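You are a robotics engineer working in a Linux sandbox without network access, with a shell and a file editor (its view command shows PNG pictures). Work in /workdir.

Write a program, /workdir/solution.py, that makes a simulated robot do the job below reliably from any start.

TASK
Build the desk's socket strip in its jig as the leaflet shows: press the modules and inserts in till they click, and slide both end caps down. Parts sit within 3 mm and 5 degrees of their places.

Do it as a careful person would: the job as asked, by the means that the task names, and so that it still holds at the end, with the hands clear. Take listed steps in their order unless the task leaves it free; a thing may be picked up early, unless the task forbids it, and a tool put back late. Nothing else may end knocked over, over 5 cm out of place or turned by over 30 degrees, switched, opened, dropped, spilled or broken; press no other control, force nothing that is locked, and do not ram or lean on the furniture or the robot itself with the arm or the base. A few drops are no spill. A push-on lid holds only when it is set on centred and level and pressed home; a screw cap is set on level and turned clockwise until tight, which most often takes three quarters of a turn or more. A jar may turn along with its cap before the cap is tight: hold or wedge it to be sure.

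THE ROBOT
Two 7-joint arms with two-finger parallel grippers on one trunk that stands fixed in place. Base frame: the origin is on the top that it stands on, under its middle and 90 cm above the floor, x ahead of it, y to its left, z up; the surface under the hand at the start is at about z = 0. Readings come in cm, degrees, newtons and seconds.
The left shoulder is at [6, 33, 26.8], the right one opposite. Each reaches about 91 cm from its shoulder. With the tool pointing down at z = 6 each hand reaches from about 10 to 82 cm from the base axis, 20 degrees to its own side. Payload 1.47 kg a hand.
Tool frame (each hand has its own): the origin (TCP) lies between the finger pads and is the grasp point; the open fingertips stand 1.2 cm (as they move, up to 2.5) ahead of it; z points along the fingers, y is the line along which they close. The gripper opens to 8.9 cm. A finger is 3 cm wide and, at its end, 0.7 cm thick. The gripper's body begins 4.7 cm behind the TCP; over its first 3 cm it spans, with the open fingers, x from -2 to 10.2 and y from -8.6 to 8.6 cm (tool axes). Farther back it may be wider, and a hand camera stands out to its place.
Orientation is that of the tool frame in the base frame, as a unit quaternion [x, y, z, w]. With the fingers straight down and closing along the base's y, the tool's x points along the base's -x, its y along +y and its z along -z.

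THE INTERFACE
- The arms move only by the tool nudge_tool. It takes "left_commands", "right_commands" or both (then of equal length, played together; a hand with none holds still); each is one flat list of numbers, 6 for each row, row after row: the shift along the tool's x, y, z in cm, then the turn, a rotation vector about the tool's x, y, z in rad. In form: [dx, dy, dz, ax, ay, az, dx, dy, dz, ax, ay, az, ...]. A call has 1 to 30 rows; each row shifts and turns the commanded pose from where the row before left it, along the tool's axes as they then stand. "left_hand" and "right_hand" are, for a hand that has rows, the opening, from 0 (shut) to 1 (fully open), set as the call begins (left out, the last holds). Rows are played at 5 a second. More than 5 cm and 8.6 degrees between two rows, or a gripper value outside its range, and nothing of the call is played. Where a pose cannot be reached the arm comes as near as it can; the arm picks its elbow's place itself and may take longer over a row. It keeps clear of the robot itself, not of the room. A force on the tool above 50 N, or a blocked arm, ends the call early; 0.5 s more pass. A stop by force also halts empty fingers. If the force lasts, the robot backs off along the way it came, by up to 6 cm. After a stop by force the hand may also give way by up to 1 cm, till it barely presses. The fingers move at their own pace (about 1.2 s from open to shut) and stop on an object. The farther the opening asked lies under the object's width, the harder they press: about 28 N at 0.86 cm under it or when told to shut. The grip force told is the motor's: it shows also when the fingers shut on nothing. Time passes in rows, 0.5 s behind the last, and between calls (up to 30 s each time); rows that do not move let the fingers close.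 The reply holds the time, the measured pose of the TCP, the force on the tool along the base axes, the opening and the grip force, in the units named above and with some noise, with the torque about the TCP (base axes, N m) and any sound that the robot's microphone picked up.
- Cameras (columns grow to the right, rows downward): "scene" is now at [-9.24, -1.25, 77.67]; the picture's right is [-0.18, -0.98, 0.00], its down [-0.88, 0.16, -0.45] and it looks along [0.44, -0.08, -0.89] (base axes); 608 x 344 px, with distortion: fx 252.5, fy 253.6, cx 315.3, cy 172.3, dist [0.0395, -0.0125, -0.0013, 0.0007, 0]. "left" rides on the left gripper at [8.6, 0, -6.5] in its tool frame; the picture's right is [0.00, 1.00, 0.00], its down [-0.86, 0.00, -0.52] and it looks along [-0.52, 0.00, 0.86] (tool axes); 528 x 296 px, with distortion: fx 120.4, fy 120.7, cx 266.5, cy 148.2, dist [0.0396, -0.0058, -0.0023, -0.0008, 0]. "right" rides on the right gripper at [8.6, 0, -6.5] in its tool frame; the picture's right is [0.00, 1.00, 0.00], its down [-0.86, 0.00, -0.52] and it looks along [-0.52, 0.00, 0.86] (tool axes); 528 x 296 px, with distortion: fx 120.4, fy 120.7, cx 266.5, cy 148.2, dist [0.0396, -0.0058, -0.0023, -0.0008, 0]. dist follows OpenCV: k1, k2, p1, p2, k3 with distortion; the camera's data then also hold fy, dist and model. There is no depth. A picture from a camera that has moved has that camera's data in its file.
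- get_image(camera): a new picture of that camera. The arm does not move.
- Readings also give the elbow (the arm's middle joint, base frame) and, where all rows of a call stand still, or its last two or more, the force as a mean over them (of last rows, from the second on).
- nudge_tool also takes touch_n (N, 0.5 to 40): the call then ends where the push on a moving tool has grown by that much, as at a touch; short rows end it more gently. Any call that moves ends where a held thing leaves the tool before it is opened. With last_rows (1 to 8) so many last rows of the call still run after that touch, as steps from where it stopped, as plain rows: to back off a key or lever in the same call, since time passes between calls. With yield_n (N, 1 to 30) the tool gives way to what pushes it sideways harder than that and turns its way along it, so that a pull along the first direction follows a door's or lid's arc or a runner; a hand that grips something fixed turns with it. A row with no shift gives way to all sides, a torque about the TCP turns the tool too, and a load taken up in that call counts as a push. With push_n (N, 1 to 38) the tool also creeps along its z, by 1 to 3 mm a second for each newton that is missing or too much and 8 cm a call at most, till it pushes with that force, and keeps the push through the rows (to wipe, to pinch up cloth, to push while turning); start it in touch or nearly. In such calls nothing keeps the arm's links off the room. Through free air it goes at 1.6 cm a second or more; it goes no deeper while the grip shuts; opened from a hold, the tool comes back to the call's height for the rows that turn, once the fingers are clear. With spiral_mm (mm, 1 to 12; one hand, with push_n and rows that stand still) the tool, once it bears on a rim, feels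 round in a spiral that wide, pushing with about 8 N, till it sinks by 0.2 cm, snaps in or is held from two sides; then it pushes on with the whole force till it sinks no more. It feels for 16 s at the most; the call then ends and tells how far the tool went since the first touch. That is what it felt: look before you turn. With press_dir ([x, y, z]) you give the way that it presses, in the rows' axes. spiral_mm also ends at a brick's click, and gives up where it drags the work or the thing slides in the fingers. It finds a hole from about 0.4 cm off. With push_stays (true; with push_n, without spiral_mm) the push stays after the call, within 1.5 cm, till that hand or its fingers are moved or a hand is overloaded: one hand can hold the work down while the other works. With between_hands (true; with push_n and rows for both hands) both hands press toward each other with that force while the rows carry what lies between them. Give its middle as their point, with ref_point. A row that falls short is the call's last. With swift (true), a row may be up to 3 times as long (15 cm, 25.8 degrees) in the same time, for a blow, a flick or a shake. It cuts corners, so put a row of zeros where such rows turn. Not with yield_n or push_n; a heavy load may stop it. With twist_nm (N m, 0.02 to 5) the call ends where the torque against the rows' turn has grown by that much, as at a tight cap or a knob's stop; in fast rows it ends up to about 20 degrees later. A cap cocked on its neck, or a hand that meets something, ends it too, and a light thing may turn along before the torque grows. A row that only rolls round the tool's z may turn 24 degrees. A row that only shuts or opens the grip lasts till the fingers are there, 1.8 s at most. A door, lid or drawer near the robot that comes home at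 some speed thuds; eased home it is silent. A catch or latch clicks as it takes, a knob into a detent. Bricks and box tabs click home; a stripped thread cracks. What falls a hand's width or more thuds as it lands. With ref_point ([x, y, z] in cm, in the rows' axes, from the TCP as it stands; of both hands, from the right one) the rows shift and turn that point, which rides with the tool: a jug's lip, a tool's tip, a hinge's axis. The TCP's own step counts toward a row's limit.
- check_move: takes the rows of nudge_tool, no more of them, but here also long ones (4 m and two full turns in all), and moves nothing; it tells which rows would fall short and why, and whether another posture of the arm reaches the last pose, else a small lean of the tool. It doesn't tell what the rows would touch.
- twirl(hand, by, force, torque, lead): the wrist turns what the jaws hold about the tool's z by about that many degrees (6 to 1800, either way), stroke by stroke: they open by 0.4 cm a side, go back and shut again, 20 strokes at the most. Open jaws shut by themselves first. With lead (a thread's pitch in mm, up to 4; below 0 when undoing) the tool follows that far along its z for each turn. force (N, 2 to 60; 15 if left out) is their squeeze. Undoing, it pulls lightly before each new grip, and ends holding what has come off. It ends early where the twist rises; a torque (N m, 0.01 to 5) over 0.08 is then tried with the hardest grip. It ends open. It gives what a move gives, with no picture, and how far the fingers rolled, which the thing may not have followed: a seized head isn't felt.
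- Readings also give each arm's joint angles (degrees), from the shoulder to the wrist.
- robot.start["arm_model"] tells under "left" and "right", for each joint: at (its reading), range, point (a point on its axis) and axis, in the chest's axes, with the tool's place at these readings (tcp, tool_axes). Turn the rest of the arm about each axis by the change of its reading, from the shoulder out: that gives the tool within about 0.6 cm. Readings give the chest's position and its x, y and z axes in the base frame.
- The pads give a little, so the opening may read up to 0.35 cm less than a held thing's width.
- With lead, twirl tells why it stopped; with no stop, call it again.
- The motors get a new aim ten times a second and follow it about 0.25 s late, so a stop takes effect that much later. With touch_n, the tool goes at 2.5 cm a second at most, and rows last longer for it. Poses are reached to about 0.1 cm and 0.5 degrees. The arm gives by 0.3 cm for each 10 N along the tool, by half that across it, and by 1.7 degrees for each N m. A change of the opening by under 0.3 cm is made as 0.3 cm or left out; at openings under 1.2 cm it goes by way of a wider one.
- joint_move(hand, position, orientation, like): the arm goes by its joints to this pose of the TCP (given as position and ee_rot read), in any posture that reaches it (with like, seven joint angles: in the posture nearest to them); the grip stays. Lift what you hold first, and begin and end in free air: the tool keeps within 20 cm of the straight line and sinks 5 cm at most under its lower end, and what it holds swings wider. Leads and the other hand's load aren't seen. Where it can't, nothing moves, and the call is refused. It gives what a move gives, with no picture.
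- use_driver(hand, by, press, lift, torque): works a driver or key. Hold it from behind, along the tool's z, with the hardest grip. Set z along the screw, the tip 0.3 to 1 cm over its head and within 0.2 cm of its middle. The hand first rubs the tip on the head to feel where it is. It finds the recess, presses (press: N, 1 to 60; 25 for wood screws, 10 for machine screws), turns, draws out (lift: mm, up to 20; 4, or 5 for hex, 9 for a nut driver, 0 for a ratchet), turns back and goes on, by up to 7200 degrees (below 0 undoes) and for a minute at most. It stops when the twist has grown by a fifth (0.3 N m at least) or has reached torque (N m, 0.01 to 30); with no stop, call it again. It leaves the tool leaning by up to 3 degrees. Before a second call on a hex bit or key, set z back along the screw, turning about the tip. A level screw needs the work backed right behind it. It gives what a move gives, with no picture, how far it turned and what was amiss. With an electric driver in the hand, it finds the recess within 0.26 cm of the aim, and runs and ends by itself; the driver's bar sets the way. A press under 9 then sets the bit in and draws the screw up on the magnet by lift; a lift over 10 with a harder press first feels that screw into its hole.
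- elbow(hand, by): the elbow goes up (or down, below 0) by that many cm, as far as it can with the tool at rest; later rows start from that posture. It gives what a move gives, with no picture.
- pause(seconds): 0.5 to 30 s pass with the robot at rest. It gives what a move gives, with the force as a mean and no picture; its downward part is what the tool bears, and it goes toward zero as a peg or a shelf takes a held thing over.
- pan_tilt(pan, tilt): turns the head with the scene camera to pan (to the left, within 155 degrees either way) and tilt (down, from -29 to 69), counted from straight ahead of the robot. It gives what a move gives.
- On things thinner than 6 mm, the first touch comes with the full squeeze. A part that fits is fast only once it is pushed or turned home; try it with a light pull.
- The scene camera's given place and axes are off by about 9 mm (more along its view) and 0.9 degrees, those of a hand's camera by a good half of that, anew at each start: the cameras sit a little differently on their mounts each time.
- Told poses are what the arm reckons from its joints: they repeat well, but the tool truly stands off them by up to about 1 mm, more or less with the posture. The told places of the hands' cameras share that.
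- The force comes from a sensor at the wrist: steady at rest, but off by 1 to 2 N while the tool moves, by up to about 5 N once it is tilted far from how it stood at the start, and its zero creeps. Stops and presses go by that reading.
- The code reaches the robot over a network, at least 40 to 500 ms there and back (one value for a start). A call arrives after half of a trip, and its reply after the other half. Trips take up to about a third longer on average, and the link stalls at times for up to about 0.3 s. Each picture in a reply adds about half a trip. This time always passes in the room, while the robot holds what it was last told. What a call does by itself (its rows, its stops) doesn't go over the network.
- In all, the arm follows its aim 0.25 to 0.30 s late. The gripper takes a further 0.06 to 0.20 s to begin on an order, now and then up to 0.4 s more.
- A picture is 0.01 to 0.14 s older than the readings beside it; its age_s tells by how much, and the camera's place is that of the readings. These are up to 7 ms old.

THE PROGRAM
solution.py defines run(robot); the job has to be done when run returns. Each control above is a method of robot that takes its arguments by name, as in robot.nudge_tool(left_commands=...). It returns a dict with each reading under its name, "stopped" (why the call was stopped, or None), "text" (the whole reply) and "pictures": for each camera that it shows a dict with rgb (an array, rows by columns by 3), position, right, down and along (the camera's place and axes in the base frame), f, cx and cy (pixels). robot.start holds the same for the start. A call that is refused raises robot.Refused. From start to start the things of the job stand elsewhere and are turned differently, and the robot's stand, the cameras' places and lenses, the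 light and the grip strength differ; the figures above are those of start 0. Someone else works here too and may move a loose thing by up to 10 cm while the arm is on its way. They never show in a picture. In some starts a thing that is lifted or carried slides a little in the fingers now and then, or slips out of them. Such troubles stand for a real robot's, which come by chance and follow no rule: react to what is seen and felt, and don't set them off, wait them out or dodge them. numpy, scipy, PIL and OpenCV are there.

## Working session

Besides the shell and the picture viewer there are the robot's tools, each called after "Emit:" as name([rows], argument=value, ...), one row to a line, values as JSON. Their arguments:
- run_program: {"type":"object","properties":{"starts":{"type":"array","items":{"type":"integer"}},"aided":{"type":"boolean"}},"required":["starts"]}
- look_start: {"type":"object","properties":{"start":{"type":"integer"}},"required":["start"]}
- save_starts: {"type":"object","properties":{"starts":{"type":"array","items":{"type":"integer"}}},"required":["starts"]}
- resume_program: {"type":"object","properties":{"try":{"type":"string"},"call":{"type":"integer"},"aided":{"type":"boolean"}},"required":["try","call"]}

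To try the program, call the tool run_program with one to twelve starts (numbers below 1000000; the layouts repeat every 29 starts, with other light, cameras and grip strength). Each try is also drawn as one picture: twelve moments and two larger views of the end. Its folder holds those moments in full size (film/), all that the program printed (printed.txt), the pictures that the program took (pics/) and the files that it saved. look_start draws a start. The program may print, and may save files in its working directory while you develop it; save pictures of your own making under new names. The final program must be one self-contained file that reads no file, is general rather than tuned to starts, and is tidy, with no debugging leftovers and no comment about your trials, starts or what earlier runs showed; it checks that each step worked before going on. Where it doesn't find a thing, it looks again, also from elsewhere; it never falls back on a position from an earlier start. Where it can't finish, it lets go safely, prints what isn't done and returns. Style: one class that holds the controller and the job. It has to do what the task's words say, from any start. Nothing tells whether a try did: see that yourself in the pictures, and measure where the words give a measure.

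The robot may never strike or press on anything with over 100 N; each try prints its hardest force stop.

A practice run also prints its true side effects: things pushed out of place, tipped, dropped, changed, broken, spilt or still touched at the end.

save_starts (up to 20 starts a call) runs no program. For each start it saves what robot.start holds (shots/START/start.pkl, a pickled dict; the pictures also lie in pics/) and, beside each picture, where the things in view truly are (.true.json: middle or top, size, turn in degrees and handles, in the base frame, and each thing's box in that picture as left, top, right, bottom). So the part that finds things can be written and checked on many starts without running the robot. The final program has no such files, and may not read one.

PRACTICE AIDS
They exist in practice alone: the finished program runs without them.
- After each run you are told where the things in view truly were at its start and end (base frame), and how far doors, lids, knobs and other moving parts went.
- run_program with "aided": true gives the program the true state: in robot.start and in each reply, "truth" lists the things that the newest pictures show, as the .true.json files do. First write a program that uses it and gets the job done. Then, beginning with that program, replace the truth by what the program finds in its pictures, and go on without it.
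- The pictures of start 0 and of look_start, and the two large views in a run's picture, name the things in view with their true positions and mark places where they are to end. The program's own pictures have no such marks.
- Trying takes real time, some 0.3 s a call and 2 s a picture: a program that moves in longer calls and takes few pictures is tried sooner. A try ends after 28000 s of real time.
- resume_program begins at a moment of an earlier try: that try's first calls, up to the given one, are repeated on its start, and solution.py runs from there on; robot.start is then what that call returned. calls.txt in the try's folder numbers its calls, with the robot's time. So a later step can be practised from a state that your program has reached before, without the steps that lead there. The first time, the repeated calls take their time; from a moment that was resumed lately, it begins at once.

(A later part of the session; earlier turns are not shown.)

```bash
cd /workdir && cat src/c_move.py
```

```text
    # ------------------------------------------------------------- moving

    def nudge(self, arm, rows, **options):
        """Plays rows and counts the clicks; tells whether the call ended early."""
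        self.reading = self.robot.nudge_tool(**{arm.name + "_commands": np.ravel(rows).tolist()}, **options)
        self.clicks += any(line.startswith("heard") and ("snap" in line or "click" in line)
                           for line in self.reading["text"].splitlines())
        return bool(self.reading["stopped"])

    def glide(self, arm, goal, stride=2., **options):
        """Moves the tool in a straight line; tells whether it was stopped."""
        here = self.tool(arm)
        length, angle = apart(here, goal)
        count = int(np.clip(np.ceil(max(length / stride, angle / 6)), 1, 30))
        step = np.r_[place(goal) - place(here), rotvec(goal @ inv(here))]
        poses = stepped(here, np.outer(np.linspace(0, 1, count + 1), step), place(here))
        moves = inv(poses[:-1]) @ poses[1:]
        return self.nudge(arm, np.c_[place(moves), rotvec(moves)], **options)

    def set_fingers(self, arm, opening):
        if abs(opening - self.opening(arm)) > .15:
            self.nudge(arm, np.zeros(6), **{arm.name + "_hand": float(min(opening / FULL_OPENING, 1))})

    def lift(self, arm, way=Z):
        """Rises to the travelling height."""
        goal = raised(self.tool(arm), self.opening(arm), arm.held, way)
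        if apart(self.tool(arm), goal)[0] > .3:
            self.glide(arm, goal, **({"touch_n": 18} if arm.held else {}))

    def way_is_free(self, arm, postures):
        """Whether the arm stays off everything while its joints turn evenly through the postures."""
        joints = np.vstack([np.linspace(a, b, int(abs(b - a).max() / 4) + 2) for a, b in zip(postures, postures[1:])])
        tall = [thing for thing in self.obstacles() if thing.shape.high[2] > RIM]
        tall.append(Record(shape=DESK, pose=rigid(5.8 * Z)))
        gaps = np.c_[hand_gap(tall, chain(arm, joints)[0], self.opening(arm), arm.held), wrist_gap(tall, arm, joints)]
        return (gaps > np.minimum(gaps[[0, -1]].min(0) - .2, 1.2)).all()

    def swing(self, arm, goal, posture):
        """Turns the joints to a pose, or shifts straight to one that is near; tells whether the arm set off."""
        try:
            self.reading = self.robot.joint_move(hand=arm.name, position=place(goal).tolist(), like=posture.tolist(),
                                                 orientation=Rotation.from_matrix(goal[:3, :3]).as_quat().tolist())
        except self.robot.Refused:
            length, angle = apart(self.tool(arm), goal)
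            self.note("refused", place(goal), length, angle)
            if length > 19 or angle > 15 or abs(posture - self.joints(arm)).max() > 60:
                return False
            self.glide(arm, goal, stride=.5, touch_n=6)
        return True

    def travel(self, arm, goal):
        """Goes through free air, by way of higher places if the direct way is not free."""
        def higher(pose, by):
            inward = (30, 12 * arm.side, 0) - place(pose) * (1, 1, 0)
            return rigid(unit(inward) * min(norm(inward), by) + min(by, max(38 - pose[2, 3], 0)) * Z) @ pose

        arm.parked = False
        for start_by, goal_by in sorted(product((0, 4, 12, 25), repeat=2), key=sum):
            stops = [higher(pose, by) for pose, by in ((self.tool(arm), start_by), (goal, goal_by)) if by] + [goal]
            postures, strain = solve(arm, stops)
            if np.isinf(strain).any() or not self.way_is_free(arm, [self.joints(arm), *postures]):
                continue
            for stop, posture in zip(stops, postures):
                if not self.swing(arm, stop, posture):
                    break
                self.check_grip(arm)
                length, angle = apart(self.tool(arm), stop)
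                if length > 1 or angle > 4:
                    self.failed.append((arm, goal))
                    raise RuntimeError("the arm was held up")
            else:
                return
        self.failed.append((arm, goal))
        raise RuntimeError("the arm found no way")

    def park(self, arm):
        """Swings the arm out to its own side, high over the desk."""
        if not arm.parked:
            outward = turn(Z, 60 * arm.side)[:3, 0]
            self.travel(arm, downward(place(arm.column.pose) + 28 * outward + 36 * Z, bearing(-outward)))
            arm.parked = True

    def make_room_for(self, arm):
        for other in self.arms:
            if other is not arm:
                self.park(other)

    def effort(self, arm, tools):
        """How costly it is to bring the tool to each pose; inf where the arm cannot or should not."""
        joints, strain = solve(arm, tools)
        cost = strain + abs(joints - self.joints(arm)).max(1) / 400 + .3 * arm.parked
        off_shoulder = norm((place(tools) - 20 * tools[..., :3, 2] - arm.points[0] * (1, -1, 1))[..., :2], axis=-1)
        cost += np.where(off_shoulder > SHOULDER_ROOM, np.maximum(SHOULDER_ROOM + 1.5 - off_shoulder, 0), np.inf)
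        for _, pose in [failure for failure in self.failed if failure[0] is arm]:
            offset = inv(pose) @ tools.reshape(-1, 4, 4)
            beside = norm((place(tools) - place(pose))[..., :2], axis=-1)
            cost += 6 * ((beside < 2.5) & (norm(rotvec(offset), axis=1) < .3))
        return np.where(wrist_gap(self.obstacles(), arm, joints) > 0, cost, np.inf)

    # ------------------------------------------------------------ looking

    def viewpoint(self, arm, eye, target):
        """The easiest tool pose that has the camera about at eye, facing the target, and its cost."""
        pull, rise, swing = lattice([0, .2, .4, .6], [0, 4], range(-80, 81, 20)).reshape(-1, 3).T
        eyes = eye + np.outer(pull, (target - eye) * (1, 1, 0)) + np.outer(rise, Z)
        tools = downward(eyes, bearing(target - eye) + swing) @ rigid(-place(arm.camera))
        cost = self.effort(arm, tools) + 4 * pull + rise / 4 + (swing / 55) ** 2
        cost[hand_gap(self.obstacles(), tools, FULL_OPENING) < 2] = np.inf
        return tools[cost.argmin()], cost.min()

    def look(self, arm, sights):
        """Pictures from those of the (eye, target) pairs that the arm can get to."""
        self.make_room_for(arm)
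        self.set_fingers(arm, FULL_OPENING)
        views = []
        for eye, target in sights:
            tool, cost = self.viewpoint(arm, eye, target)
            if np.isfinite(cost):
                with suppress(RuntimeError):
                    self.travel(arm, tool)
                    views.append(self.snap(arm))
        return views

    def survey(self, arm, scatter=0):
        """Pictures of the arm's half of the board and of the channel."""
        sights = np.array(SURVEY, float) * (1, arm.side, 1)
        sights[:, 0, :2] += self.random.uniform(-scatter, scatter, (len(sights), 2))
        return self.look(arm, carry(self.board.pose, sights))

    def map_desk(self):
        """Finds the board, calibrates both cameras, then finds the leaflet and the parts."""
        for arm in self.arms:
            self.glide(arm, rigid(max(36 - self.tool(arm)[2, 3], 0) * Z) @ self.tool(arm), stride=4)
        left = self.arms[0]
        with suppress(RuntimeError):
            self.make_room_for(left)
        if not self.arms[1].parked:
            self.park(left)
        views = []
        for y in (8, 30, -15):
            views += self.look(left, np.array([[(42, y, 44), (20, y, 0)]], float))
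            if views and self.find_board(views):
                break
        else:
            raise RuntimeError("the board is nowhere in sight")
        self.leaflet = Record(shape=LEAFLET, pose=self.board.pose @ rigid(BOARD.high[0] * X) @ turn(Y, 25))
        views = []
        for arm in self.arms:
            own = self.survey(arm)
            if self.calibrate(arm, own) < .5:
                own += self.survey(arm, scatter=3)
                if self.calibrate(arm, own) < .4:
                    raise RuntimeError("the pictures do not fit the board and the channel")
            views += own
        self.find_leaflet(views)
        self.detect(views)

    def study(self, spot):
        """Looks closely at a spot from all round and takes fresh stock of the parts near it."""
        spot = np.r_[spot[:2], 2]
        around = turn(Z, np.arange(0, 360, 72) + self.random.uniform(0, 72))[:, :3, 0]
        sights = [(spot + 11 * way + 14.3 * Z, spot) for way in around]
        arm = min(self.arms, key=lambda arm: sum(min(self.viewpoint(arm, *sight)[1], 5) for sight in sights))
        sights.sort(key=lambda sight: wrap(bearing(sight[0] - spot) - bearing(spot - arm.points[0])),
                    reverse=bool(arm.side * self.joints(arm)[6] > 0))
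        views = self.look(arm, sights)
        self.loose = [part for part in self.loose if norm((middle(part) - spot)[:2]) > 2]
        self.review(views)
        self.take_stock(views)
        for part in self.loose:
            part.studied |= norm((middle(part) - spot)[:2]) < 4

    def take_stock(self, views):
        """Seeks the missing parts on the ground, and then on the channel."""
        for on_strip in (False, True):
            if len(views) > 1 and self.missing():
                self.detect(views, on_strip)

    def locate(self, step):
        """A part for the step, known well enough to plan with; looks again and again for a lost one."""
        sweeps = 0
        for _ in range(12):
            goal = place(self.strip.pose @ step.poses[0])
            part = min((part for part in self.loose if part.kind == step.kind), default=None,
                       key=lambda part: norm(middle(part) - goal) + lean(part.pose[:3, 2]) / 4)
            if self.vacated and self.missing():
                self.study(self.vacated.pop())
            elif part is None and sweeps < 4:
                arm = max(self.arms, key=lambda arm: arm.parked == (sweeps > 0))
                views = self.survey(arm, scatter=2 + sweeps)
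                self.review(views)
                self.take_stock(views)
                sweeps += 1
            elif part is None:
                break
            elif not part.studied and (lean(part.pose[:3, 2]) > 1 or part.shape.blocks[0].paint == PAINT["black"]):
                self.study(middle(part))
            else:
                self.vacated.clear()
                return part
        raise LookupError(f"no {step.kind} is in sight")
```

```bash
cd /workdir && cat src/d_job.py; cat src/z_debug.py; cat off.py; cat ed.py; cat lg.sh; cat t9.py
```

```text
    # ----------------------------------------------------------- planning

    def grasps(self, part, axes, pitches):
        """The free grasps of a part, best first; hold is the tool's pose in the part's frame."""
        up, obstacles, found = part.pose[2, :3], self.obstacles(part), []
        held_by = part.shape.blocks[0 if up[2] > -.7 else 1]
        point = np.r_[(held_by.low + held_by.high)[:2] / 2, held_by.low[2] + .5]
        offset, depth = lattice([0, .55, -.55, 1.1, -1.1], [1.3, .9, .6, .3, 0]).reshape(-1, 2).T
        for axis, sign, pitch in product([axis for axis in axes if abs(up[axis]) < .72], (1, -1), pitches):
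            closing, width = sign * np.eye(3)[axis], (held_by.high - held_by.low)[axis]
            level = unit(up - closing * (up @ closing))
            face = np.sign(level) * (abs(level) == abs(level).max())
            holds = (frame(point, np.cross(face, closing), closing, -face) @ turn(Y, pitch)
                     @ rigid(np.outer(offset, X) + np.outer(depth - fingertip(width), Z)))
            tools, way = part.pose @ holds, part.pose[:3, :3] @ level
            ends = np.array([tools[0], raised(tools[0], width, way=way)])
            efforts = [self.effort(arm, ends).max() for arm in self.arms]
            if np.isinf(efforts).all() or hand_gap(obstacles, ends[1], width + WIDE)[0] < .3:
                continue
            gap = self.finger_room(obstacles, tools, width, NARROW, way)
            cost = abs(pitch) / 15 + offset ** 2 + 2 * (1.3 - depth) ** 2 + 8 * np.maximum(.35 - gap, 0)
            found += [Record(arm=arm, hold=holds[k], axis=axis, point=point, width=width, way=way, cost=cost[k] + effort)
                      for arm, effort in zip(self.arms, efforts) if np.isfinite(effort)
                      for k in np.flatnonzero(gap > .1)]
        return sorted(found, key=lambda grasp: grasp.cost)

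    @staticmethod
    def finger_room(obstacles, tools, width, extra, way):
        """How near the hand comes to the obstacles as it comes in, opened by extra, and closes."""
        tools = tools @ rigid((fingertip(width) - fingertip(width + extra)) * Z)
        return np.min([hand_gap(obstacles, rigid(back * way) @ tools, width + extra) for back in (0, 1.5)], 0)

    @staticmethod
    def release_rise(load):
        """How far above its seat a held part is when the fingertips are just over the opening."""
        lowest = carry(inv(load.pose), finger_points(load.width))[:, 2].min()
        return max(load.shape.blocks[0].low[2] - lowest + .15, .1)

    def can_fit(self, load, step, seat):
        """Whether the fingers let a held part go deep enough into its slot."""
        rise = self.release_rise(load)
        tool = rigid(rise * Z) @ self.strip.pose @ seat @ inv(load.pose)
        return step.entry - rise > .85 and hand_gap([self.strip], tool, load.width)[0] > .08

    def plan_fit(self, part, step):
        """The best grasp and seat with which a part goes straight into its slot, if there is one."""
        if lean(part.pose[:3, 2]) > 40:
            return None
        plans = []
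        for pitches, good_enough in (([0], 3), ([12, -12, 25, -25], 7)):
            options = [(grasp, seat) for grasp in self.grasps(part, [1], pitches) for seat in step.poses]
            for arm in self.arms:
                own = [(grasp, seat) for grasp, seat in options if grasp.arm is arm]
                if own:
                    tools = np.array([rigid(2 * Z) @ self.strip.pose @ seat @ grasp.hold for grasp, seat in own])
                    costs = self.effort(arm, tools) + [grasp.cost for grasp, _ in own]
                    costs[hand_gap(self.room, tools, own[0][0].width + WIDE) < 1] = np.inf
                    plans += [Record(grasp=grasp, seat=seat, cost=cost) for (grasp, seat), cost in zip(own, costs)]
            for plan in sorted((plan for plan in plans if plan.cost < good_enough), key=lambda plan: plan.cost):
                if self.can_fit(self.as_load(part, plan.grasp), step, plan.seat):
                    return plan
        return None

    @staticmethod
    def as_load(part, grasp):
        return Record(kind=part.kind, shape=part.shape, pose=inv(grasp.hold), width=grasp.width, point=grasp.point)

    def free_spots(self, but):
        """Roomy places on the board that both arms reach."""
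        spots = carry(self.board.pose, lattice(range(-10, 11), range(-27, 28), [0]).reshape(-1, 3))
        standing = [thing for thing in self.things(but) if thing.shape is not DESK and thing is not self.board]
        merit = np.minimum(distance(standing, spots + 1.2 * Z), 8)
        for arm in self.arms:
            merit -= np.maximum(abs(norm((spots - arm.points[0])[:, :2], axis=1) - 44) - 14, 0) / 3
        chosen = []
        for _ in range(6):
            chosen.append(spots[merit.argmax()])
            merit[norm(spots - chosen[-1], axis=1) < 5] = -np.inf
        return np.array(chosen), standing

    @staticmethod
    def can_rest(load, rest):
        """Whether the hand stays over the ground while its load rests that way."""
        tool = rest @ inv(load.pose)
        floor = carry(rest, load.shape.edges[:, :3])[:, 2].min()
        return lean(-tool[:3, 2]) < 70 and carry(tool, outline(load.width)[0])[:, 2].min() > floor + .15

    def set_downs(self, arm, load, rest, but=None):
        """Free poses in which the arm can leave its load resting that way, best first."""
        spots, standing = self.free_spots(but)
        poses = rigid(spots)[:, None] @ turn(Z, np.arange(0, 360, 20)) @ rest @ rigid(-load.shape.middle)
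        poses = self.rested(load.shape, poses.reshape(-1, 4, 4))
        tools = poses @ inv(load.pose)
        gap = hand_gap(standing, tools, load.width + WIDE, load)
        cost = np.maximum(self.effort(arm, tools), self.effort(arm, raised(tools, load.width, load)))
        cost += np.where(gap > .4, 2 * np.maximum(2 - gap, 0), np.inf) + np.arange(len(poses)) / len(poses)
        return [poses[k] for k in np.argsort(cost) if np.isfinite(cost[k])]

    def plan_move(self, part, step):
        """A grasp and a new place for a part: upright if that can be done, else a step towards it."""
        pitches = [0, 12, -12, 25, -25, 45, -45, 65, -65]
        grasps = self.grasps(part, [1, 0], pitches)
        now = RESTS[(RESTS[:, 2, :3] @ part.pose[2, :3]).argmax()]

        def fits(moved):
            return moved.kind != step.kind or self.plan_fit(moved, step)

        def can_be_stood_up(moved):
            return any(lean(-grasp.hold[:3, 2]) < 70 and grasp.cost < 7 for grasp in self.grasps(moved, [1, 0], [-25]))

        stages = [([RESTS[0]], fits), (RESTS[[1, 2, 4, 5]], can_be_stood_up), ([now], lambda moved: True)]
        for rests, leads_on in stages:
            options = ((grasp, self.set_downs(grasp.arm, self.as_load(part, grasp), rest, part))
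                       for grasp in grasps for rest in rests if self.can_rest(self.as_load(part, grasp), rest))
            for grasp, poses in islice((option for option in options if option[1]), 4):
                for pose in poses[:10]:
                    if leads_on(Record(kind=part.kind, shape=part.shape, pose=pose)):
                        return Record(grasp=grasp, pose=pose)
        return None

    # ----------------------------------------------------------- handling

    def check_grip(self, arm):
        if arm.held and abs(self.opening(arm) - arm.held.width) > .3:
            raise RuntimeError(f"the {arm.held.kind} is not properly between the fingers")

    def approach(self, part, grasp):
        """Comes over a part and measures it from two places with the hand turned as for the grasp."""
        arm = grasp.arm
        self.make_room_for(arm)
        self.set_fingers(arm, max(grasp.width + WIDE, 5))
        hover = raised(part.pose @ grasp.hold, grasp.width, way=grasp.way)
        ahead = (middle(part) - place(hover @ arm.camera)) * (1, 1, 0)
        aside = unit(hover[:3, 1] * (1, 1, 0))
        others = rigid(np.array([ahead, .6 * ahead, 6 * aside, -6 * aside]) + Z) @ hover
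        usable = (self.effort(arm, others) < 4) & (hand_gap(self.obstacles(), others, self.opening(arm)) > 1.5)
        usable &= (norm(place(others - hover), axis=1) > 4) & (abs(solve(arm, others)[0] - solve(arm, hover)[0]).max(1) < 60)
        views = []
        for tool in others[usable][:1]:
            with suppress(RuntimeError):
                self.travel(arm, tool)
                views.append(self.snap(arm))
        self.travel(arm, hover)
        views.append(self.snap(arm))
        self.review(views[-1:])
        views, before = best_views(views, middle(part), 2), part.pose
        if views and not self.vacated:
            upright = lean(part.pose[:3, 2]) < 1
            freedom = LEVEL if len(views) > 1 else FLAT
            sharp = fit_edges(part, self.things(part), views, freedom if upright else freedom[:-1], (4, 3, 2, 2))
            self.note("approach", len(views), sharp, place(part.pose) - place(before), apart(before, part.pose)[1], part)
            if sharp < .4 or apart(before, part.pose)[0] > .7:
                self.forget(part)
                self.vacated.append(middle(part))
        if self.vacated:
            raise RuntimeError("a part has been moved")

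    def pick(self, part, grasp):
        arm = grasp.arm
        self.approach(part, grasp)
        goal = part.pose @ grasp.hold
        roomy = self.finger_room(self.obstacles(part), goal, grasp.width, WIDE, grasp.way)[0]
        tight = self.finger_room(self.obstacles(part), goal, grasp.width, NARROW, grasp.way)[0]
        self.set_fingers(arm, grasp.width + (WIDE if roomy > min(.4, tight - .02) else NARROW))
        touched = (self.glide(arm, rigid(.5 * grasp.way) @ goal, stride=.5, touch_n=4)
                   or self.glide(arm, goal, stride=.15, touch_n=4))
        length, angle = apart(self.tool(arm), goal)
        if length > .4 or angle > 3:
            self.failed.append((arm, goal))
            if touched:
                self.forget(part)
                self.vacated.append(middle(part))
            raise RuntimeError(f"the fingers did not get around the {part.kind}")
        if touched:
            self.glide(arm, rigid(.15 * grasp.way) @ self.tool(arm))
        self.set_fingers(arm, 0)
        self.forget(part)
        self.vacated.append(middle(part))
        if not -.15 < self.opening(arm) - grasp.width < .2:
            self.set_fingers(arm, grasp.width + NARROW)
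            raise RuntimeError(f"what the fingers closed on is not as wide as the {part.kind}")

        # The pads centre the part and turn it square to them.
        pose = inv(self.tool(arm)) @ part.pose
        point, closing = carry(pose, grasp.point), pose[:3, grasp.axis] * np.sign(pose[1, grasp.axis])
        arm.held = self.as_load(part, grasp)
        arm.held.pose = stepped(pose, np.r_[-point[1] * Y, np.cross(closing, Y)], point)
        self.memorise_load(arm)
        self.lift(arm, grasp.way)
        self.check_grip(arm)

    def let_go(self, arm):
        self.vacated.append(carry(self.tool(arm), middle(arm.held)))
        self.set_fingers(arm, max(self.opening(arm), arm.held.width) + WIDE)
        arm.held = None
        self.lift(arm)

    def set_down(self, arm, pose):
        """Lowers the held part till it meets the ground, and leaves it there."""
        load = arm.held
        self.travel(arm, raised(pose @ inv(load.pose), load.width, load))
        self.follow_load(arm, self.snap(arm))
        goal = pose @ inv(load.pose)
        if not self.glide(arm, rigid(.6 * Z) @ goal, stride=.5, touch_n=5):
            self.glide(arm, rigid(-.3 * Z) @ goal, stride=.08, touch_n=2.5)
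        self.let_go(arm)

    def insert(self, arm, step, seat):
        """Lines the held part up over its slot, lowers it in and lets go."""
        load = arm.held
        height = -load.shape.low[2]

        def tool_at(rise):
            return rigid(rise * Z) @ self.strip.pose @ seat @ inv(load.pose)

        def rise():
            return self.tool(arm)[2, 3] - tool_at(0)[2, 3]

        self.travel(arm, raised(tool_at(0), load.width, load))
        for _ in range(4):
            if not self.can_fit(load, step, seat) or lean(-tool_at(0)[:3, 2]) > 32:
                raise RuntimeError(f"the {load.kind} has slid too far in the fingers")
            self.glide(arm, tool_at(height + .9), stride=.5, touch_n=5)
            view = self.snap(arm)
            if self.follow_load(arm, view):
                self.lift(arm)
                continue
            self.find_slot(view, Record(shape=load.shape, pose=self.tool(arm) @ load.pose))
            for goal, stride in ((height + .3, .15), (step.entry + .2, .2), (self.release_rise(load), .25)):
                if self.glide(arm, tool_at(goal), stride, touch_n=4):
                    break
            for _ in range(2):
                if rise() > step.entry - .7:
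                    self.check_grip(arm)
                    self.nudge(arm, np.zeros((5, 6)), push_n=8, spiral_mm=3, press_dir=(-self.tool(arm)[2, :3]).tolist())
            self.follow_load(arm, self.snap(arm))
            self.note("entered", step.entry - rise(), place(self.tool(arm)) - place(tool_at(rise())))
            if rise() < step.entry - .7 and apart(self.tool(arm), tool_at(0))[1] < 10:
                spare = rise() - self.release_rise(load)
                if rise() > step.entry - 1.4 and spare > .2:
                    self.glide(arm, rigid(-spare * Z) @ self.tool(arm), stride=.2, touch_n=8)
                self.let_go(arm)
                return
            self.lift(arm)
        raise RuntimeError(f"the {load.kind} does not go into its slot")

    def press_home(self, step):
        """Presses a part that stands in its slot with the fingertips till it clicks or is down."""
        top = self.strip.pose @ step.poses[0]
        along, heading = lattice([.4] if step.clicks else [.4, -.3, -1], [0, 180]).reshape(-1, 2).T
        tools = top @ downward(np.outer(along, X) + fingertip(step.fingers) * Z, heading)
        costs = np.array([self.effort(arm, tools) + 3 * arm.parked - 2 * along for arm in self.arms])
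        arm = self.arms[costs.min(1).argmin()]
        turns = np.array([apart(self.tool(arm), tool)[1] for tool in tools])
        home = tools[(costs[costs.min(1).argmin()] + turns / 60).argmin()]
        self.make_room_for(arm)
        self.set_fingers(arm, step.fingers)
        hover = raised(home, step.fingers)
        length, angle = apart(self.tool(arm), hover)
        if length < 4 and angle < 30:
            self.glide(arm, hover)
        else:
            self.travel(arm, hover)
        clicks = self.clicks
        touched = self.glide(arm, rigid(-.6 * Z) @ home, stride=.3, touch_n=4)
        if not touched or self.tool(arm)[2, 3] - home[2, 3] > step.entry - .5:
            raise RuntimeError(f"the {step.kind} is not in its slot")
        for force, aside in ((7, 2), (step.press, 4), (step.press, 7), (step.press + 7, 7), (step.press + 12, 3)):
< truncated lines 270-286 >
...) < .12)).any()

    def recover(self):
        """Empties the hands without dropping anything and takes them up out of the way."""
        for arm in self.arms:
            if arm.held:
                self.set_fingers(arm, 0)
                if self.opening(arm) < .8:
                    self.vacated.append(place(self.tool(arm)))
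                    arm.held = None
            self.lift(arm)
            if arm.held:
                arm.held.width = self.opening(arm)
                up = (self.tool(arm) @ arm.held.pose)[2, :3]
                rests = sorted((rest for rest in RESTS if self.can_rest(arm.held, rest)), key=lambda rest: -rest[2, :3] @ up)
                rests.append(turn(Y, 180) @ rigid(rotvec=rotvec(arm.held.pose)))
                pose = next((pose for rest in rests for pose in self.set_downs(arm, arm.held, rest)), None)
                if pose is None:
                    raise RuntimeError("there is no room to set the part down")
                self.set_down(arm, pose)

    # ------------------------------------------------------------ the job

    def advance(self, step):
        """One move towards a step; tells whether its part is home."""
        part = self.locate(step)
        self.note("part", part)
        if self.stands_in_slot(part, step):
            self.forget(part)
            self.vacated.append(middle(part))
        elif plan := self.plan_fit(part, step):
            self.note("fit", plan)
            self.pick(part, plan.grasp)
            self.insert(plan.grasp.arm, step, plan.seat)
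        else:
            # The part itself is moved if it can be, else the neighbour that hems it in.
            for other in sorted(self.loose, key=lambda other: norm(middle(other) - middle(part)))[:3]:
                if plan := self.plan_move(other, step):
                    self.note("move", other, plan)
                    self.pick(other, plan.grasp)
                    self.set_down(plan.grasp.arm, plan.pose)
                    return False
            self.forget(part)
            self.vacated.append(middle(part))
            raise RuntimeError(f"there is no way to take hold of the {part.kind}")
        self.press_home(step)
        return True

    def set_done(self, steps):
        """Notes which parts are home; from now on they belong to the strip's shape."""
        self.done = steps
        self.strip.shape = CHANNEL
        for step in steps:
            self.strip.shape = joined(self.strip.shape, SHAPES[step.kind], step.poses[0])

    def do_step(self, step):
        trouble = None
        for _ in range(12):
            try:
                self.recover()
                if self.advance(step):
                    self.set_done(self.done + [step])
                    self.vacated.clear()
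                    return
            except (RuntimeError, self.robot.Refused) as setback:
                self.note("SETBACK", setback)
                trouble = setback
        raise RuntimeError(f"the {step.kind} could not be fitted ({trouble})")

    def inspect(self):
        """Looks along the strip and reopens the steps whose parts are not there."""
        arm = min(self.arms, key=lambda arm: arm.parked)
        views = self.look(arm, carry(self.strip.pose, np.array([[(x, 4, 17), (x, 0, 0)] for x in (7, -7)], float)))
        parts = [Record(kind=step.kind, shape=SHAPES[step.kind], pose=self.strip.pose @ step.poses[0]) for step in self.done]
        scene = [*self.things(self.strip), Record(shape=CHANNEL, pose=self.strip.pose), *parts]
        self.set_done([step for step, part in zip(self.done, parts)
                       if not self.has_gone(part, views, [thing for thing in scene if thing is not part])])

    def build(self):
        try:
            self.map_desk()
            for _ in range(2):
                for step in self.to_do():
                    self.do_step(step)
                self.inspect()
                if not self.to_do():
                    break
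        except (RuntimeError, LookupError, self.robot.Refused) as trouble:
            print("Stopped:", trouble)
        for tidy_up in (self.recover, self.recover, *(lambda arm=arm: self.park(arm) for arm in self.arms)):
            with suppress(RuntimeError, self.robot.Refused):
                tidy_up()
        if self.to_do():
            print("Not done:", ", ".join(step.kind for step in self.to_do()))
        else:
            print("The socket strip is built.")


def run(robot):
    StripBuilder(robot).build()


import pickle, time, traceback, re
np.set_printoptions(suppress=True, precision=2, linewidth=250)


CHAOS = 0


def fmt(x):
    if isinstance(x, (float, np.floating)): return f"{x:.2f}"
    if isinstance(x, Record):
        if hasattr(x, "grasp"):
            g = x.grasp
            return (f"{g.arm.name} axis {g.axis} cost {g.cost:.1f}/{getattr(x, 'cost', 0):.1f} tip {carry(g.hold, fingertip(g.width) * Z)} z {g.hold[:3, 2]}"
                    + (f" to {place(x.pose)} up {x.pose[2, :3]}" if hasattr(x, "pose") else ""))
        return (f"{x.kind} {middle(x)} yaw {wrap(bearing(x.pose[:3, 1]) - 90):.1f} lean {lean(x.pose[:3, 2]):.0f}"
                + (f" g/a {x.gain / max(x.area, 1e-6):.1f} su {x.suits:.2f} sh {x.sharp:.2f}" if hasattr(x, "sharp") else ""))
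    return str(x)


class Spy:
    def __init__(s, robot, log):
        s.truth = None
        s.r, s.log, s.start, s.Refused, s.n, s.last, s.pics = robot, log, robot.start, robot.Refused, 0, robot.start, 0

    def __getattr__(s, name):
        def call(**k):
            o = getattr(s.r, name)(**k); s.n += 1
            s.truth = o.get("truth")
            if name == "get_image":
                p = dict(o["pictures"][k["camera"]]); p.update(hand=k["camera"], n=s.n, state={a: b for a, b in s.last.items() if a.startswith(("left", "right"))}, tag=[f.name for f in traceback.extract_stack()[-5:-2]])
                with open("pics.pkl", "ab") as f: pickle.dump(p, f)
                s.log(f"  .{s.n} pic {s.pics}"); s.pics += 1
            elif "left_position" in o:
                s.last = o; h = k.get("hand") or ("left" if "left_commands" in k else "right")
                extra = [l for l in o["text"].split("\n") if l.startswith(("heard", "the "))]
                opt = {a: (round(b, 2) if isinstance(b, float) else b) for a, b in k.items() if not isinstance(b, (list, str))}
                s.log(f"  .{s.n} t{o['time_s']} {name[:5]} {h[0]} {o[h + '_position']} F{o[h + '_contact_force']} w{o[h + '_grip_width']}/{o[h + '_gripper_force']} {opt or ''} {(o['stopped'] or '')[:90]} {extra or ''}")
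            return o
        return call


class Debug(StripBuilder):
    def __init__(self, robot):
        self.file = open("log.txt", "w"); self.dropped = set()
        super().__init__(Spy(robot, self.note))

    def note(self, *a):
        if a[-1] is not None: print(*map(fmt, a), file=self.file, flush=True)

    def dump(self):
        with open("states.pkl", "ab") as f:
            pickle.dump((self.robot.n, {k: v for k, v in vars(self).items() if k not in ("robot", "file")}), f)

    def calibrate(self, arm, views):
        q = super().calibrate(arm, views)
        self.note("calib", arm.name, len(views), q, place(arm.mount), np.degrees(rotvec(arm.mount)), place(self.board.pose), place(self.strip.pose), bearing(self.strip.pose[:3, 0]), arm.tint)
        return q

    def advance(self, step):
        self.note("=====", step.kind, "call", self.robot.n, "cpu", time.process_time(), "missing", dict(self.missing())); self.dump()
        return super().advance(step)

    def study(self, spot):
        self.note("study", spot); return super().study(spot)

    def follow_load(self, arm, view):
        if CHAOS and traceback.extract_stack()[-2].name == "insert" and len(self.done) not in self.dropped:
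            self.dropped.add(len(self.done)); r = np.random.default_rng()
            if r.random() < CHAOS:
                d = r.uniform(-1, 1, 3) * (3, 4, 0) * r.choice([.1, .4, 1]); self.note("CHAOS", arm.held.kind, d)
                self.lift(arm); self.glide(arm, rigid(d) @ self.tool(arm) @ turn(Z, r.uniform(-8, 8) * norm(d)))
                self.set_fingers(arm, arm.held.width + 1); self.set_fingers(arm, 0); self.snap(arm)
                for t in self.robot.truth or []:
                    if t["name"].endswith(arm.held.kind): self.note("CHAOS lies", t["centre"], t["yaw"], t.get("tilt", 0))
        self.dump()
        r = super().follow_load(arm, view)
        p = Record(kind=arm.held.kind, shape=arm.held.shape, pose=self.tool(arm) @ arm.held.pose)
        for t in self.robot.truth or []:
            if t["name"].endswith(p.kind) and norm(t["centre"] - middle(p)) < 1.8:
                e = t["centre"] - middle(p)
                self.note("truth", p, e, t["yaw"], t.get("tilt", 0), "WRONG" if norm(e) > .3 or abs(t.get("tilt", 0) - lean(p.pose[:3, 2])) > 6 else "")
        return r


def run(robot):
    t0 = time.time(); d = Debug(robot)
    pickle.dump({k: v for k, v in robot.start.items()}, open("start.pkl", "wb"))
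    d.build()
    print("real", round(time.time() - t0), "cpu", round(time.process_time()))
import pickle,sys,time,glob,numpy as np,cv2
np.set_printoptions(suppress=True,precision=2,linewidth=200)
src=''.join(open(f).read() for f in sorted(glob.glob('/workdir/src/[a-y]_*.py')))
import os
open(f'/tmp/prog{os.getpid()}.tmp','w').write(src); os.replace(f'/tmp/prog{os.getpid()}.tmp','/tmp/prog.py'); sys.path.insert(0,'/tmp'); sys.dont_write_bytecode=True
from prog import *
import prog, cam
from mont import mont
class Fake:
    def __init__(s,st): s.start=st
    def get_image(s,camera): return {'pictures':{camera:s.p}}
def load(S,f=None):
    L=pickle.load(open(f or f'runs/006_start{S}/log.pkl','rb')); r=Fake(cam.start(S)); b=StripBuilder(r); V=[]
    for p in L:
        r.p=p; b.reading=p['state']; arm=b.arms[p['hand']=='right']; v=b.snap(arm); v.arm=arm; v.tag=p['tag']; v.state=p['state']; V.append(v)
    return b,V
def draw(v,things,sc=3):
    im=cv2.resize(np.clip(np.sqrt(v.rgb[:,:,::-1]/255)*255*(.6+.4*v.free[...,None]),0,255).astype(np.uint8),None,fx=sc,fy=sc,interpolation=cv2.INTER_CUBIC)
    for t in things:
        if not len(t.shape.edges): continue
        P,s,m,w=edge_misses(t,[o for o in things if o is not t],v,1.5)
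        for u,mm,ww in zip(project(v,P),m,w): cv2.circle(im,tuple(int(round(x)) for x in (u+.5)*sc-.5),1,(0,255,0) if ww>0 and abs(mm)<.7 else (0,0,255),-1)
    return im
def desc(p): return f"{p.kind[:9]:9s} {middle(p)} yaw {bearing(p.pose[:3,1])-90:.0f} lean {lean(p.pose[:3,2]):.0f}"+(f" g{p.gain:.0f} g/a {p.gain/max(p.area,1e-6):.1f} su {p.suits:.2f} sh {p.sharp:.2f}" if hasattr(p,'sharp') else '')

def same(p,q): return p.kind==q.kind and min(apart(p.pose,q.pose@turn(Z,a))[1] for a in ([0] if 'cap' in p.kind else [0,180]))<25
def rival(p): return max([0]+[q.gain*q.sharp for q in p.rivals if not same(p,q)])/(p.gain*p.sharp)
def crops(b,V,p,n=7,sc=5,r=24,edges=True):
    out=[]
    for v in best_views(V,middle(p),n):
        u=project(v,middle(p)).round().astype(int); M=np.array([[1/sc,0,u[0]-r],[0,1/sc,u[1]-r]])
        im=cv2.warpAffine(np.clip(np.sqrt(v.rgb[:,:,::-1]/200)*255,0,255).astype(np.uint8),M,(2*r*sc,2*r*sc),flags=cv2.INTER_CUBIC|cv2.WARP_INVERSE_MAP)
        if edges:
            P,s,m,w=edge_misses(p,b.things(p),v,1.5)
            for q,mm,ww in zip(project(v,P),m,w): cv2.circle(im,tuple(int(round(x)) for x in (q-u+r)*sc),1,(0,255,0) if ww>0 and abs(mm)<.7 else (0,0,255) if ww>0 else (255,0,255),-1)
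        out.append(im)
    return out+[np.zeros((2*r*sc,2*r*sc,3),np.uint8)]*(n-len(out))
def crops(b,V,p,n=6,size=280,edges=True,others=None):
    out=[]
    for v in best_views(V,middle(p),n):
        q=project(v,carry(p.pose,p.shape.edges[:,:3])); u=(q.max(0)+q.min(0))/2; r=np.ptp(q,axis=0).max()*.62; sc=size/2/r; M=np.array([[1/sc,0,u[0]-r],[0,1/sc,u[1]-r]])
        im=cv2.warpAffine(np.clip(np.sqrt(v.rgb[:,:,::-1]/200)*255,0,255).astype(np.uint8),M,(size,size),flags=cv2.INTER_CUBIC|cv2.WARP_INVERSE_MAP)
        if edges:
            P,s,m,w=edge_misses(p,others or b.things(p),v,2)[:4]; Q=P+s/(s*s).sum(1)[:,None]*m[:,None]
            f=lambda q: tuple(int(round(x)) for x in (q-u+r)*sc)
            for q,q2,mm,ww in zip(project(v,P),project(v,Q),m,w):
                c=(0,255,0) if ww>0 and abs(mm)<.6 else (0,0,255) if ww>0 else (255,0,255); cv2.circle(im,f(q),1,c,-1)
                if ww>0: cv2.line(im,f(q),f(q2),c)
        cv2.putText(im,v.arm.name[0],(3,15),0,.5,(255,0,0)); out.append(im)
    return out+[np.zeros((size,size,3),np.uint8)]*(n-len(out))
exec(open('/workdir/src/z_debug.py').read().split('class Spy')[0])
def many(f):
    out=[]
    with open(f,'rb') as h:
        while True:
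            try: out.append(pickle.load(h))
            except EOFError: return out
class Run:
    """Replays pictures and states of a try."""
    def __init__(s,name):
        s.d=glob.glob(f'/workdir/runs/{name}')[0]; s.start=pickle.load(open(s.d+'/start.pkl','rb')); s.pics=many(s.d+'/pics.pkl'); s.states=many(s.d+'/states.pkl') if os.path.exists(s.d+'/states.pkl') else []
    def at(s,n):
        import copy
        r=Fake(s.start); b=StripBuilder(r); st=[x for k,x in s.states if k<=n]
        if st: vars(b).update(copy.deepcopy(st[-1])); b.room[0].shape=DESK
        for p in b.loose+[a.held for a in b.arms if a.held]: p.shape=SHAPES[p.kind]
        if st: b.set_done(STEPS[:len(b.done)])
        b.note=lambda *a: a[-1] is not None and print(*map(fmt,a)); return b
    def view(s,b,p):
        b.robot.p=p; b.reading=p['state']; arm=b.arms[p['hand']=='right']; v=b.snap(arm); v.arm=arm; v.n=p['n']; return v
    def views(s,b,a,z): return [s.view(b,p) for p in s.pics if a<=p['n']<=z]
def sub(f,a,b):
    f='/workdir/src/'+{'a':'a_model','b':'b_see','c':'c_move','d':'d_job','z':'z_debug'}[f]+'.py'
    s=open(f).read(); assert s.count(a)==1,(f,a,s.count(a)); open(f,'w').write(s.replace(a,b))
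def fun(f,name,new):
    import re
    f='/workdir/src/'+{'a':'a_model','b':'b_see','c':'c_move','d':'d_job','z':'z_debug'}[f]+'.py'
    L=open(f).read().split('\n'); i=[k for k,l in enumerate(L) if re.match(r' *def '+name+r'\(',l)]; assert len(i)==1,(name,i); i=i[0]
    ind=len(L[i])-len(L[i].lstrip()); j=i+1
    while j<len(L) and (not L[j].strip() or len(L[j])-len(L[j].lstrip())>ind): j+=1
    while not L[j-1].strip(): j-=1
    L[i:j]=new.strip('\n').split('\n') if new else []
    open(f,'w').write('\n'.join(L))
# brief digest of logs
for d in "$@"; do echo "#### $d"; grep -E "SETBACK|SLID|WRONG|^move|refused|gone|CHAOS" runs/$d/log.txt | sed -E 's/ +/ /g' | cut -c1-${W:-150} | uniq -c | sed -E 's/^ +1 //' | head -${H:-40}; done
from off import *
R=Run(sys.argv[1]); a,z=map(int,sys.argv[2:4]); b=R.at(a); V=R.views(b,a,z); c=np.array(list(map(float,sys.argv[4:7])))
t=Record(shape=make_shape([block(3.5,3.5,-2,2,'white')]),pose=rigid(c))
o=crops(b,V,t,6,400,False); cv2.imwrite('/tmp/o.png',np.vstack([np.hstack(o[:3]),np.hstack(o[3:])]))
```

```bash
cd /workdir && sed -n 262,290p src/d_job.py; H=30 bash lg.sh 011_start4 011_start7 011_start11; ls runs | tail -20; df -h /workdir | tail -1
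```

```text
            self.glide(arm, hover)
        else:
            self.travel(arm, hover)
        clicks = self.clicks
        touched = self.glide(arm, rigid(-.6 * Z) @ home, stride=.3, touch_n=4)
        if not touched or self.tool(arm)[2, 3] - home[2, 3] > step.entry - .5:
            raise RuntimeError(f"the {step.kind} is not in its slot")
        for force, aside in ((7, 2), (step.press, 4), (step.press, 7), (step.press + 7, 7), (step.press + 12, 3)):
            # The arm bends sideways under the push; that is undone, and the part is kept off its neighbour's head.
            sideways = np.array(self.reading[arm.name + "_contact_force"]) * (1, 1, 0) + aside * top[:3, 0]
            rows = np.zeros((8, 6))
            rows[:2, :3] = GIVE * sideways @ self.tool(arm)[:3, :3] / 2
            self.nudge(arm, rows, push_n=force)
            proud = self.tool(arm)[2, 3] - home[2, 3]
            self.note("pressed", force, proud, self.clicks - clicks)
            if abs(proud) < .2 and (self.clicks > clicks or not step.clicks):
                break
        self.lift(arm)
        if abs(proud) > (.4 if self.clicks > clicks else .25):
            raise RuntimeError(f"the {step.kind} does not go all the way down")

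    def stands_in_slot(self, part, step):
        offsets = inv(self.strip.pose @ step.poses) @ part.pose
        return ((norm(place(offsets)[:, :2], axis=1) < .3) & (place(offsets)[:, 2] < step.entry - .6)
                & (norm(rotvec(offsets), axis=1) < .12)).any()

    def recover(self):
        """Empties the hands without dropping anything and takes them up out of the way."""
        for arm in self.arms:
#### 011_start4
CHAOS switch module [-2.77 -0.75 -0. ]
CHAOS lies [18.6, -2.5, 1.7] -8.00 87
SETBACK the switch module is not properly between the fingers
move switch module [18.76 -2.49 1.76] yaw -85.9 lean 88 g/a 3.8 su 0.92 sh 0.75 right axis 1 cost 2.2/0.0 tip [ 0.6 0. -0.5] z [1. 0. 0.] to [34.29 18
move switch module [34.69 17.04 1.94] yaw 100.3 lean 90 g/a 3.9 su 0.94 sh 0.77 right axis 1 cost 4.1/0.0 tip [ 0.08 -0. -1.75] z [ 0.91 -0. -0.42] to
CHAOS fuse module [-0.98 0.75 0. ]
CHAOS lies [26.5, -7.8, 4.7] 86.00 82
SETBACK the fuse module is not properly between the fingers
#### 011_start7
CHAOS white mains module [-1.14 0.05 0. ]
CHAOS lies [39.7, 25.4, 2.9] -35.00 0
CHAOS lies [20.6, 10.2, 6.3] -75.00 18
SETBACK the white mains module is not properly between the fingers
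CHAOS charging module [-0.15 0.33 0. ]
CHAOS lies [21.2, -5.1, 4.6] -175.00 87
SETBACK the charging module is not properly between the fingers
#### 011_start11
CHAOS switch module [ 0.36 1.84 -0. ]
CHAOS lies [21.7, 13.3, 6.7] 91.00 0
SETBACK the switch module is not properly between the fingers
gone? end cap 0.63 12.15
008_start18
008_start26
009_start16
009_start18
009_start19
009_start2
009_start22
009_start5
010_start12
010_start16
010_start2
010_start22
010_start3
010_start5
011_start11
011_start13
011_start4
011_start6
011_start7
011_start9
/dev/vda        252G  5.2G   76G   7% /
```

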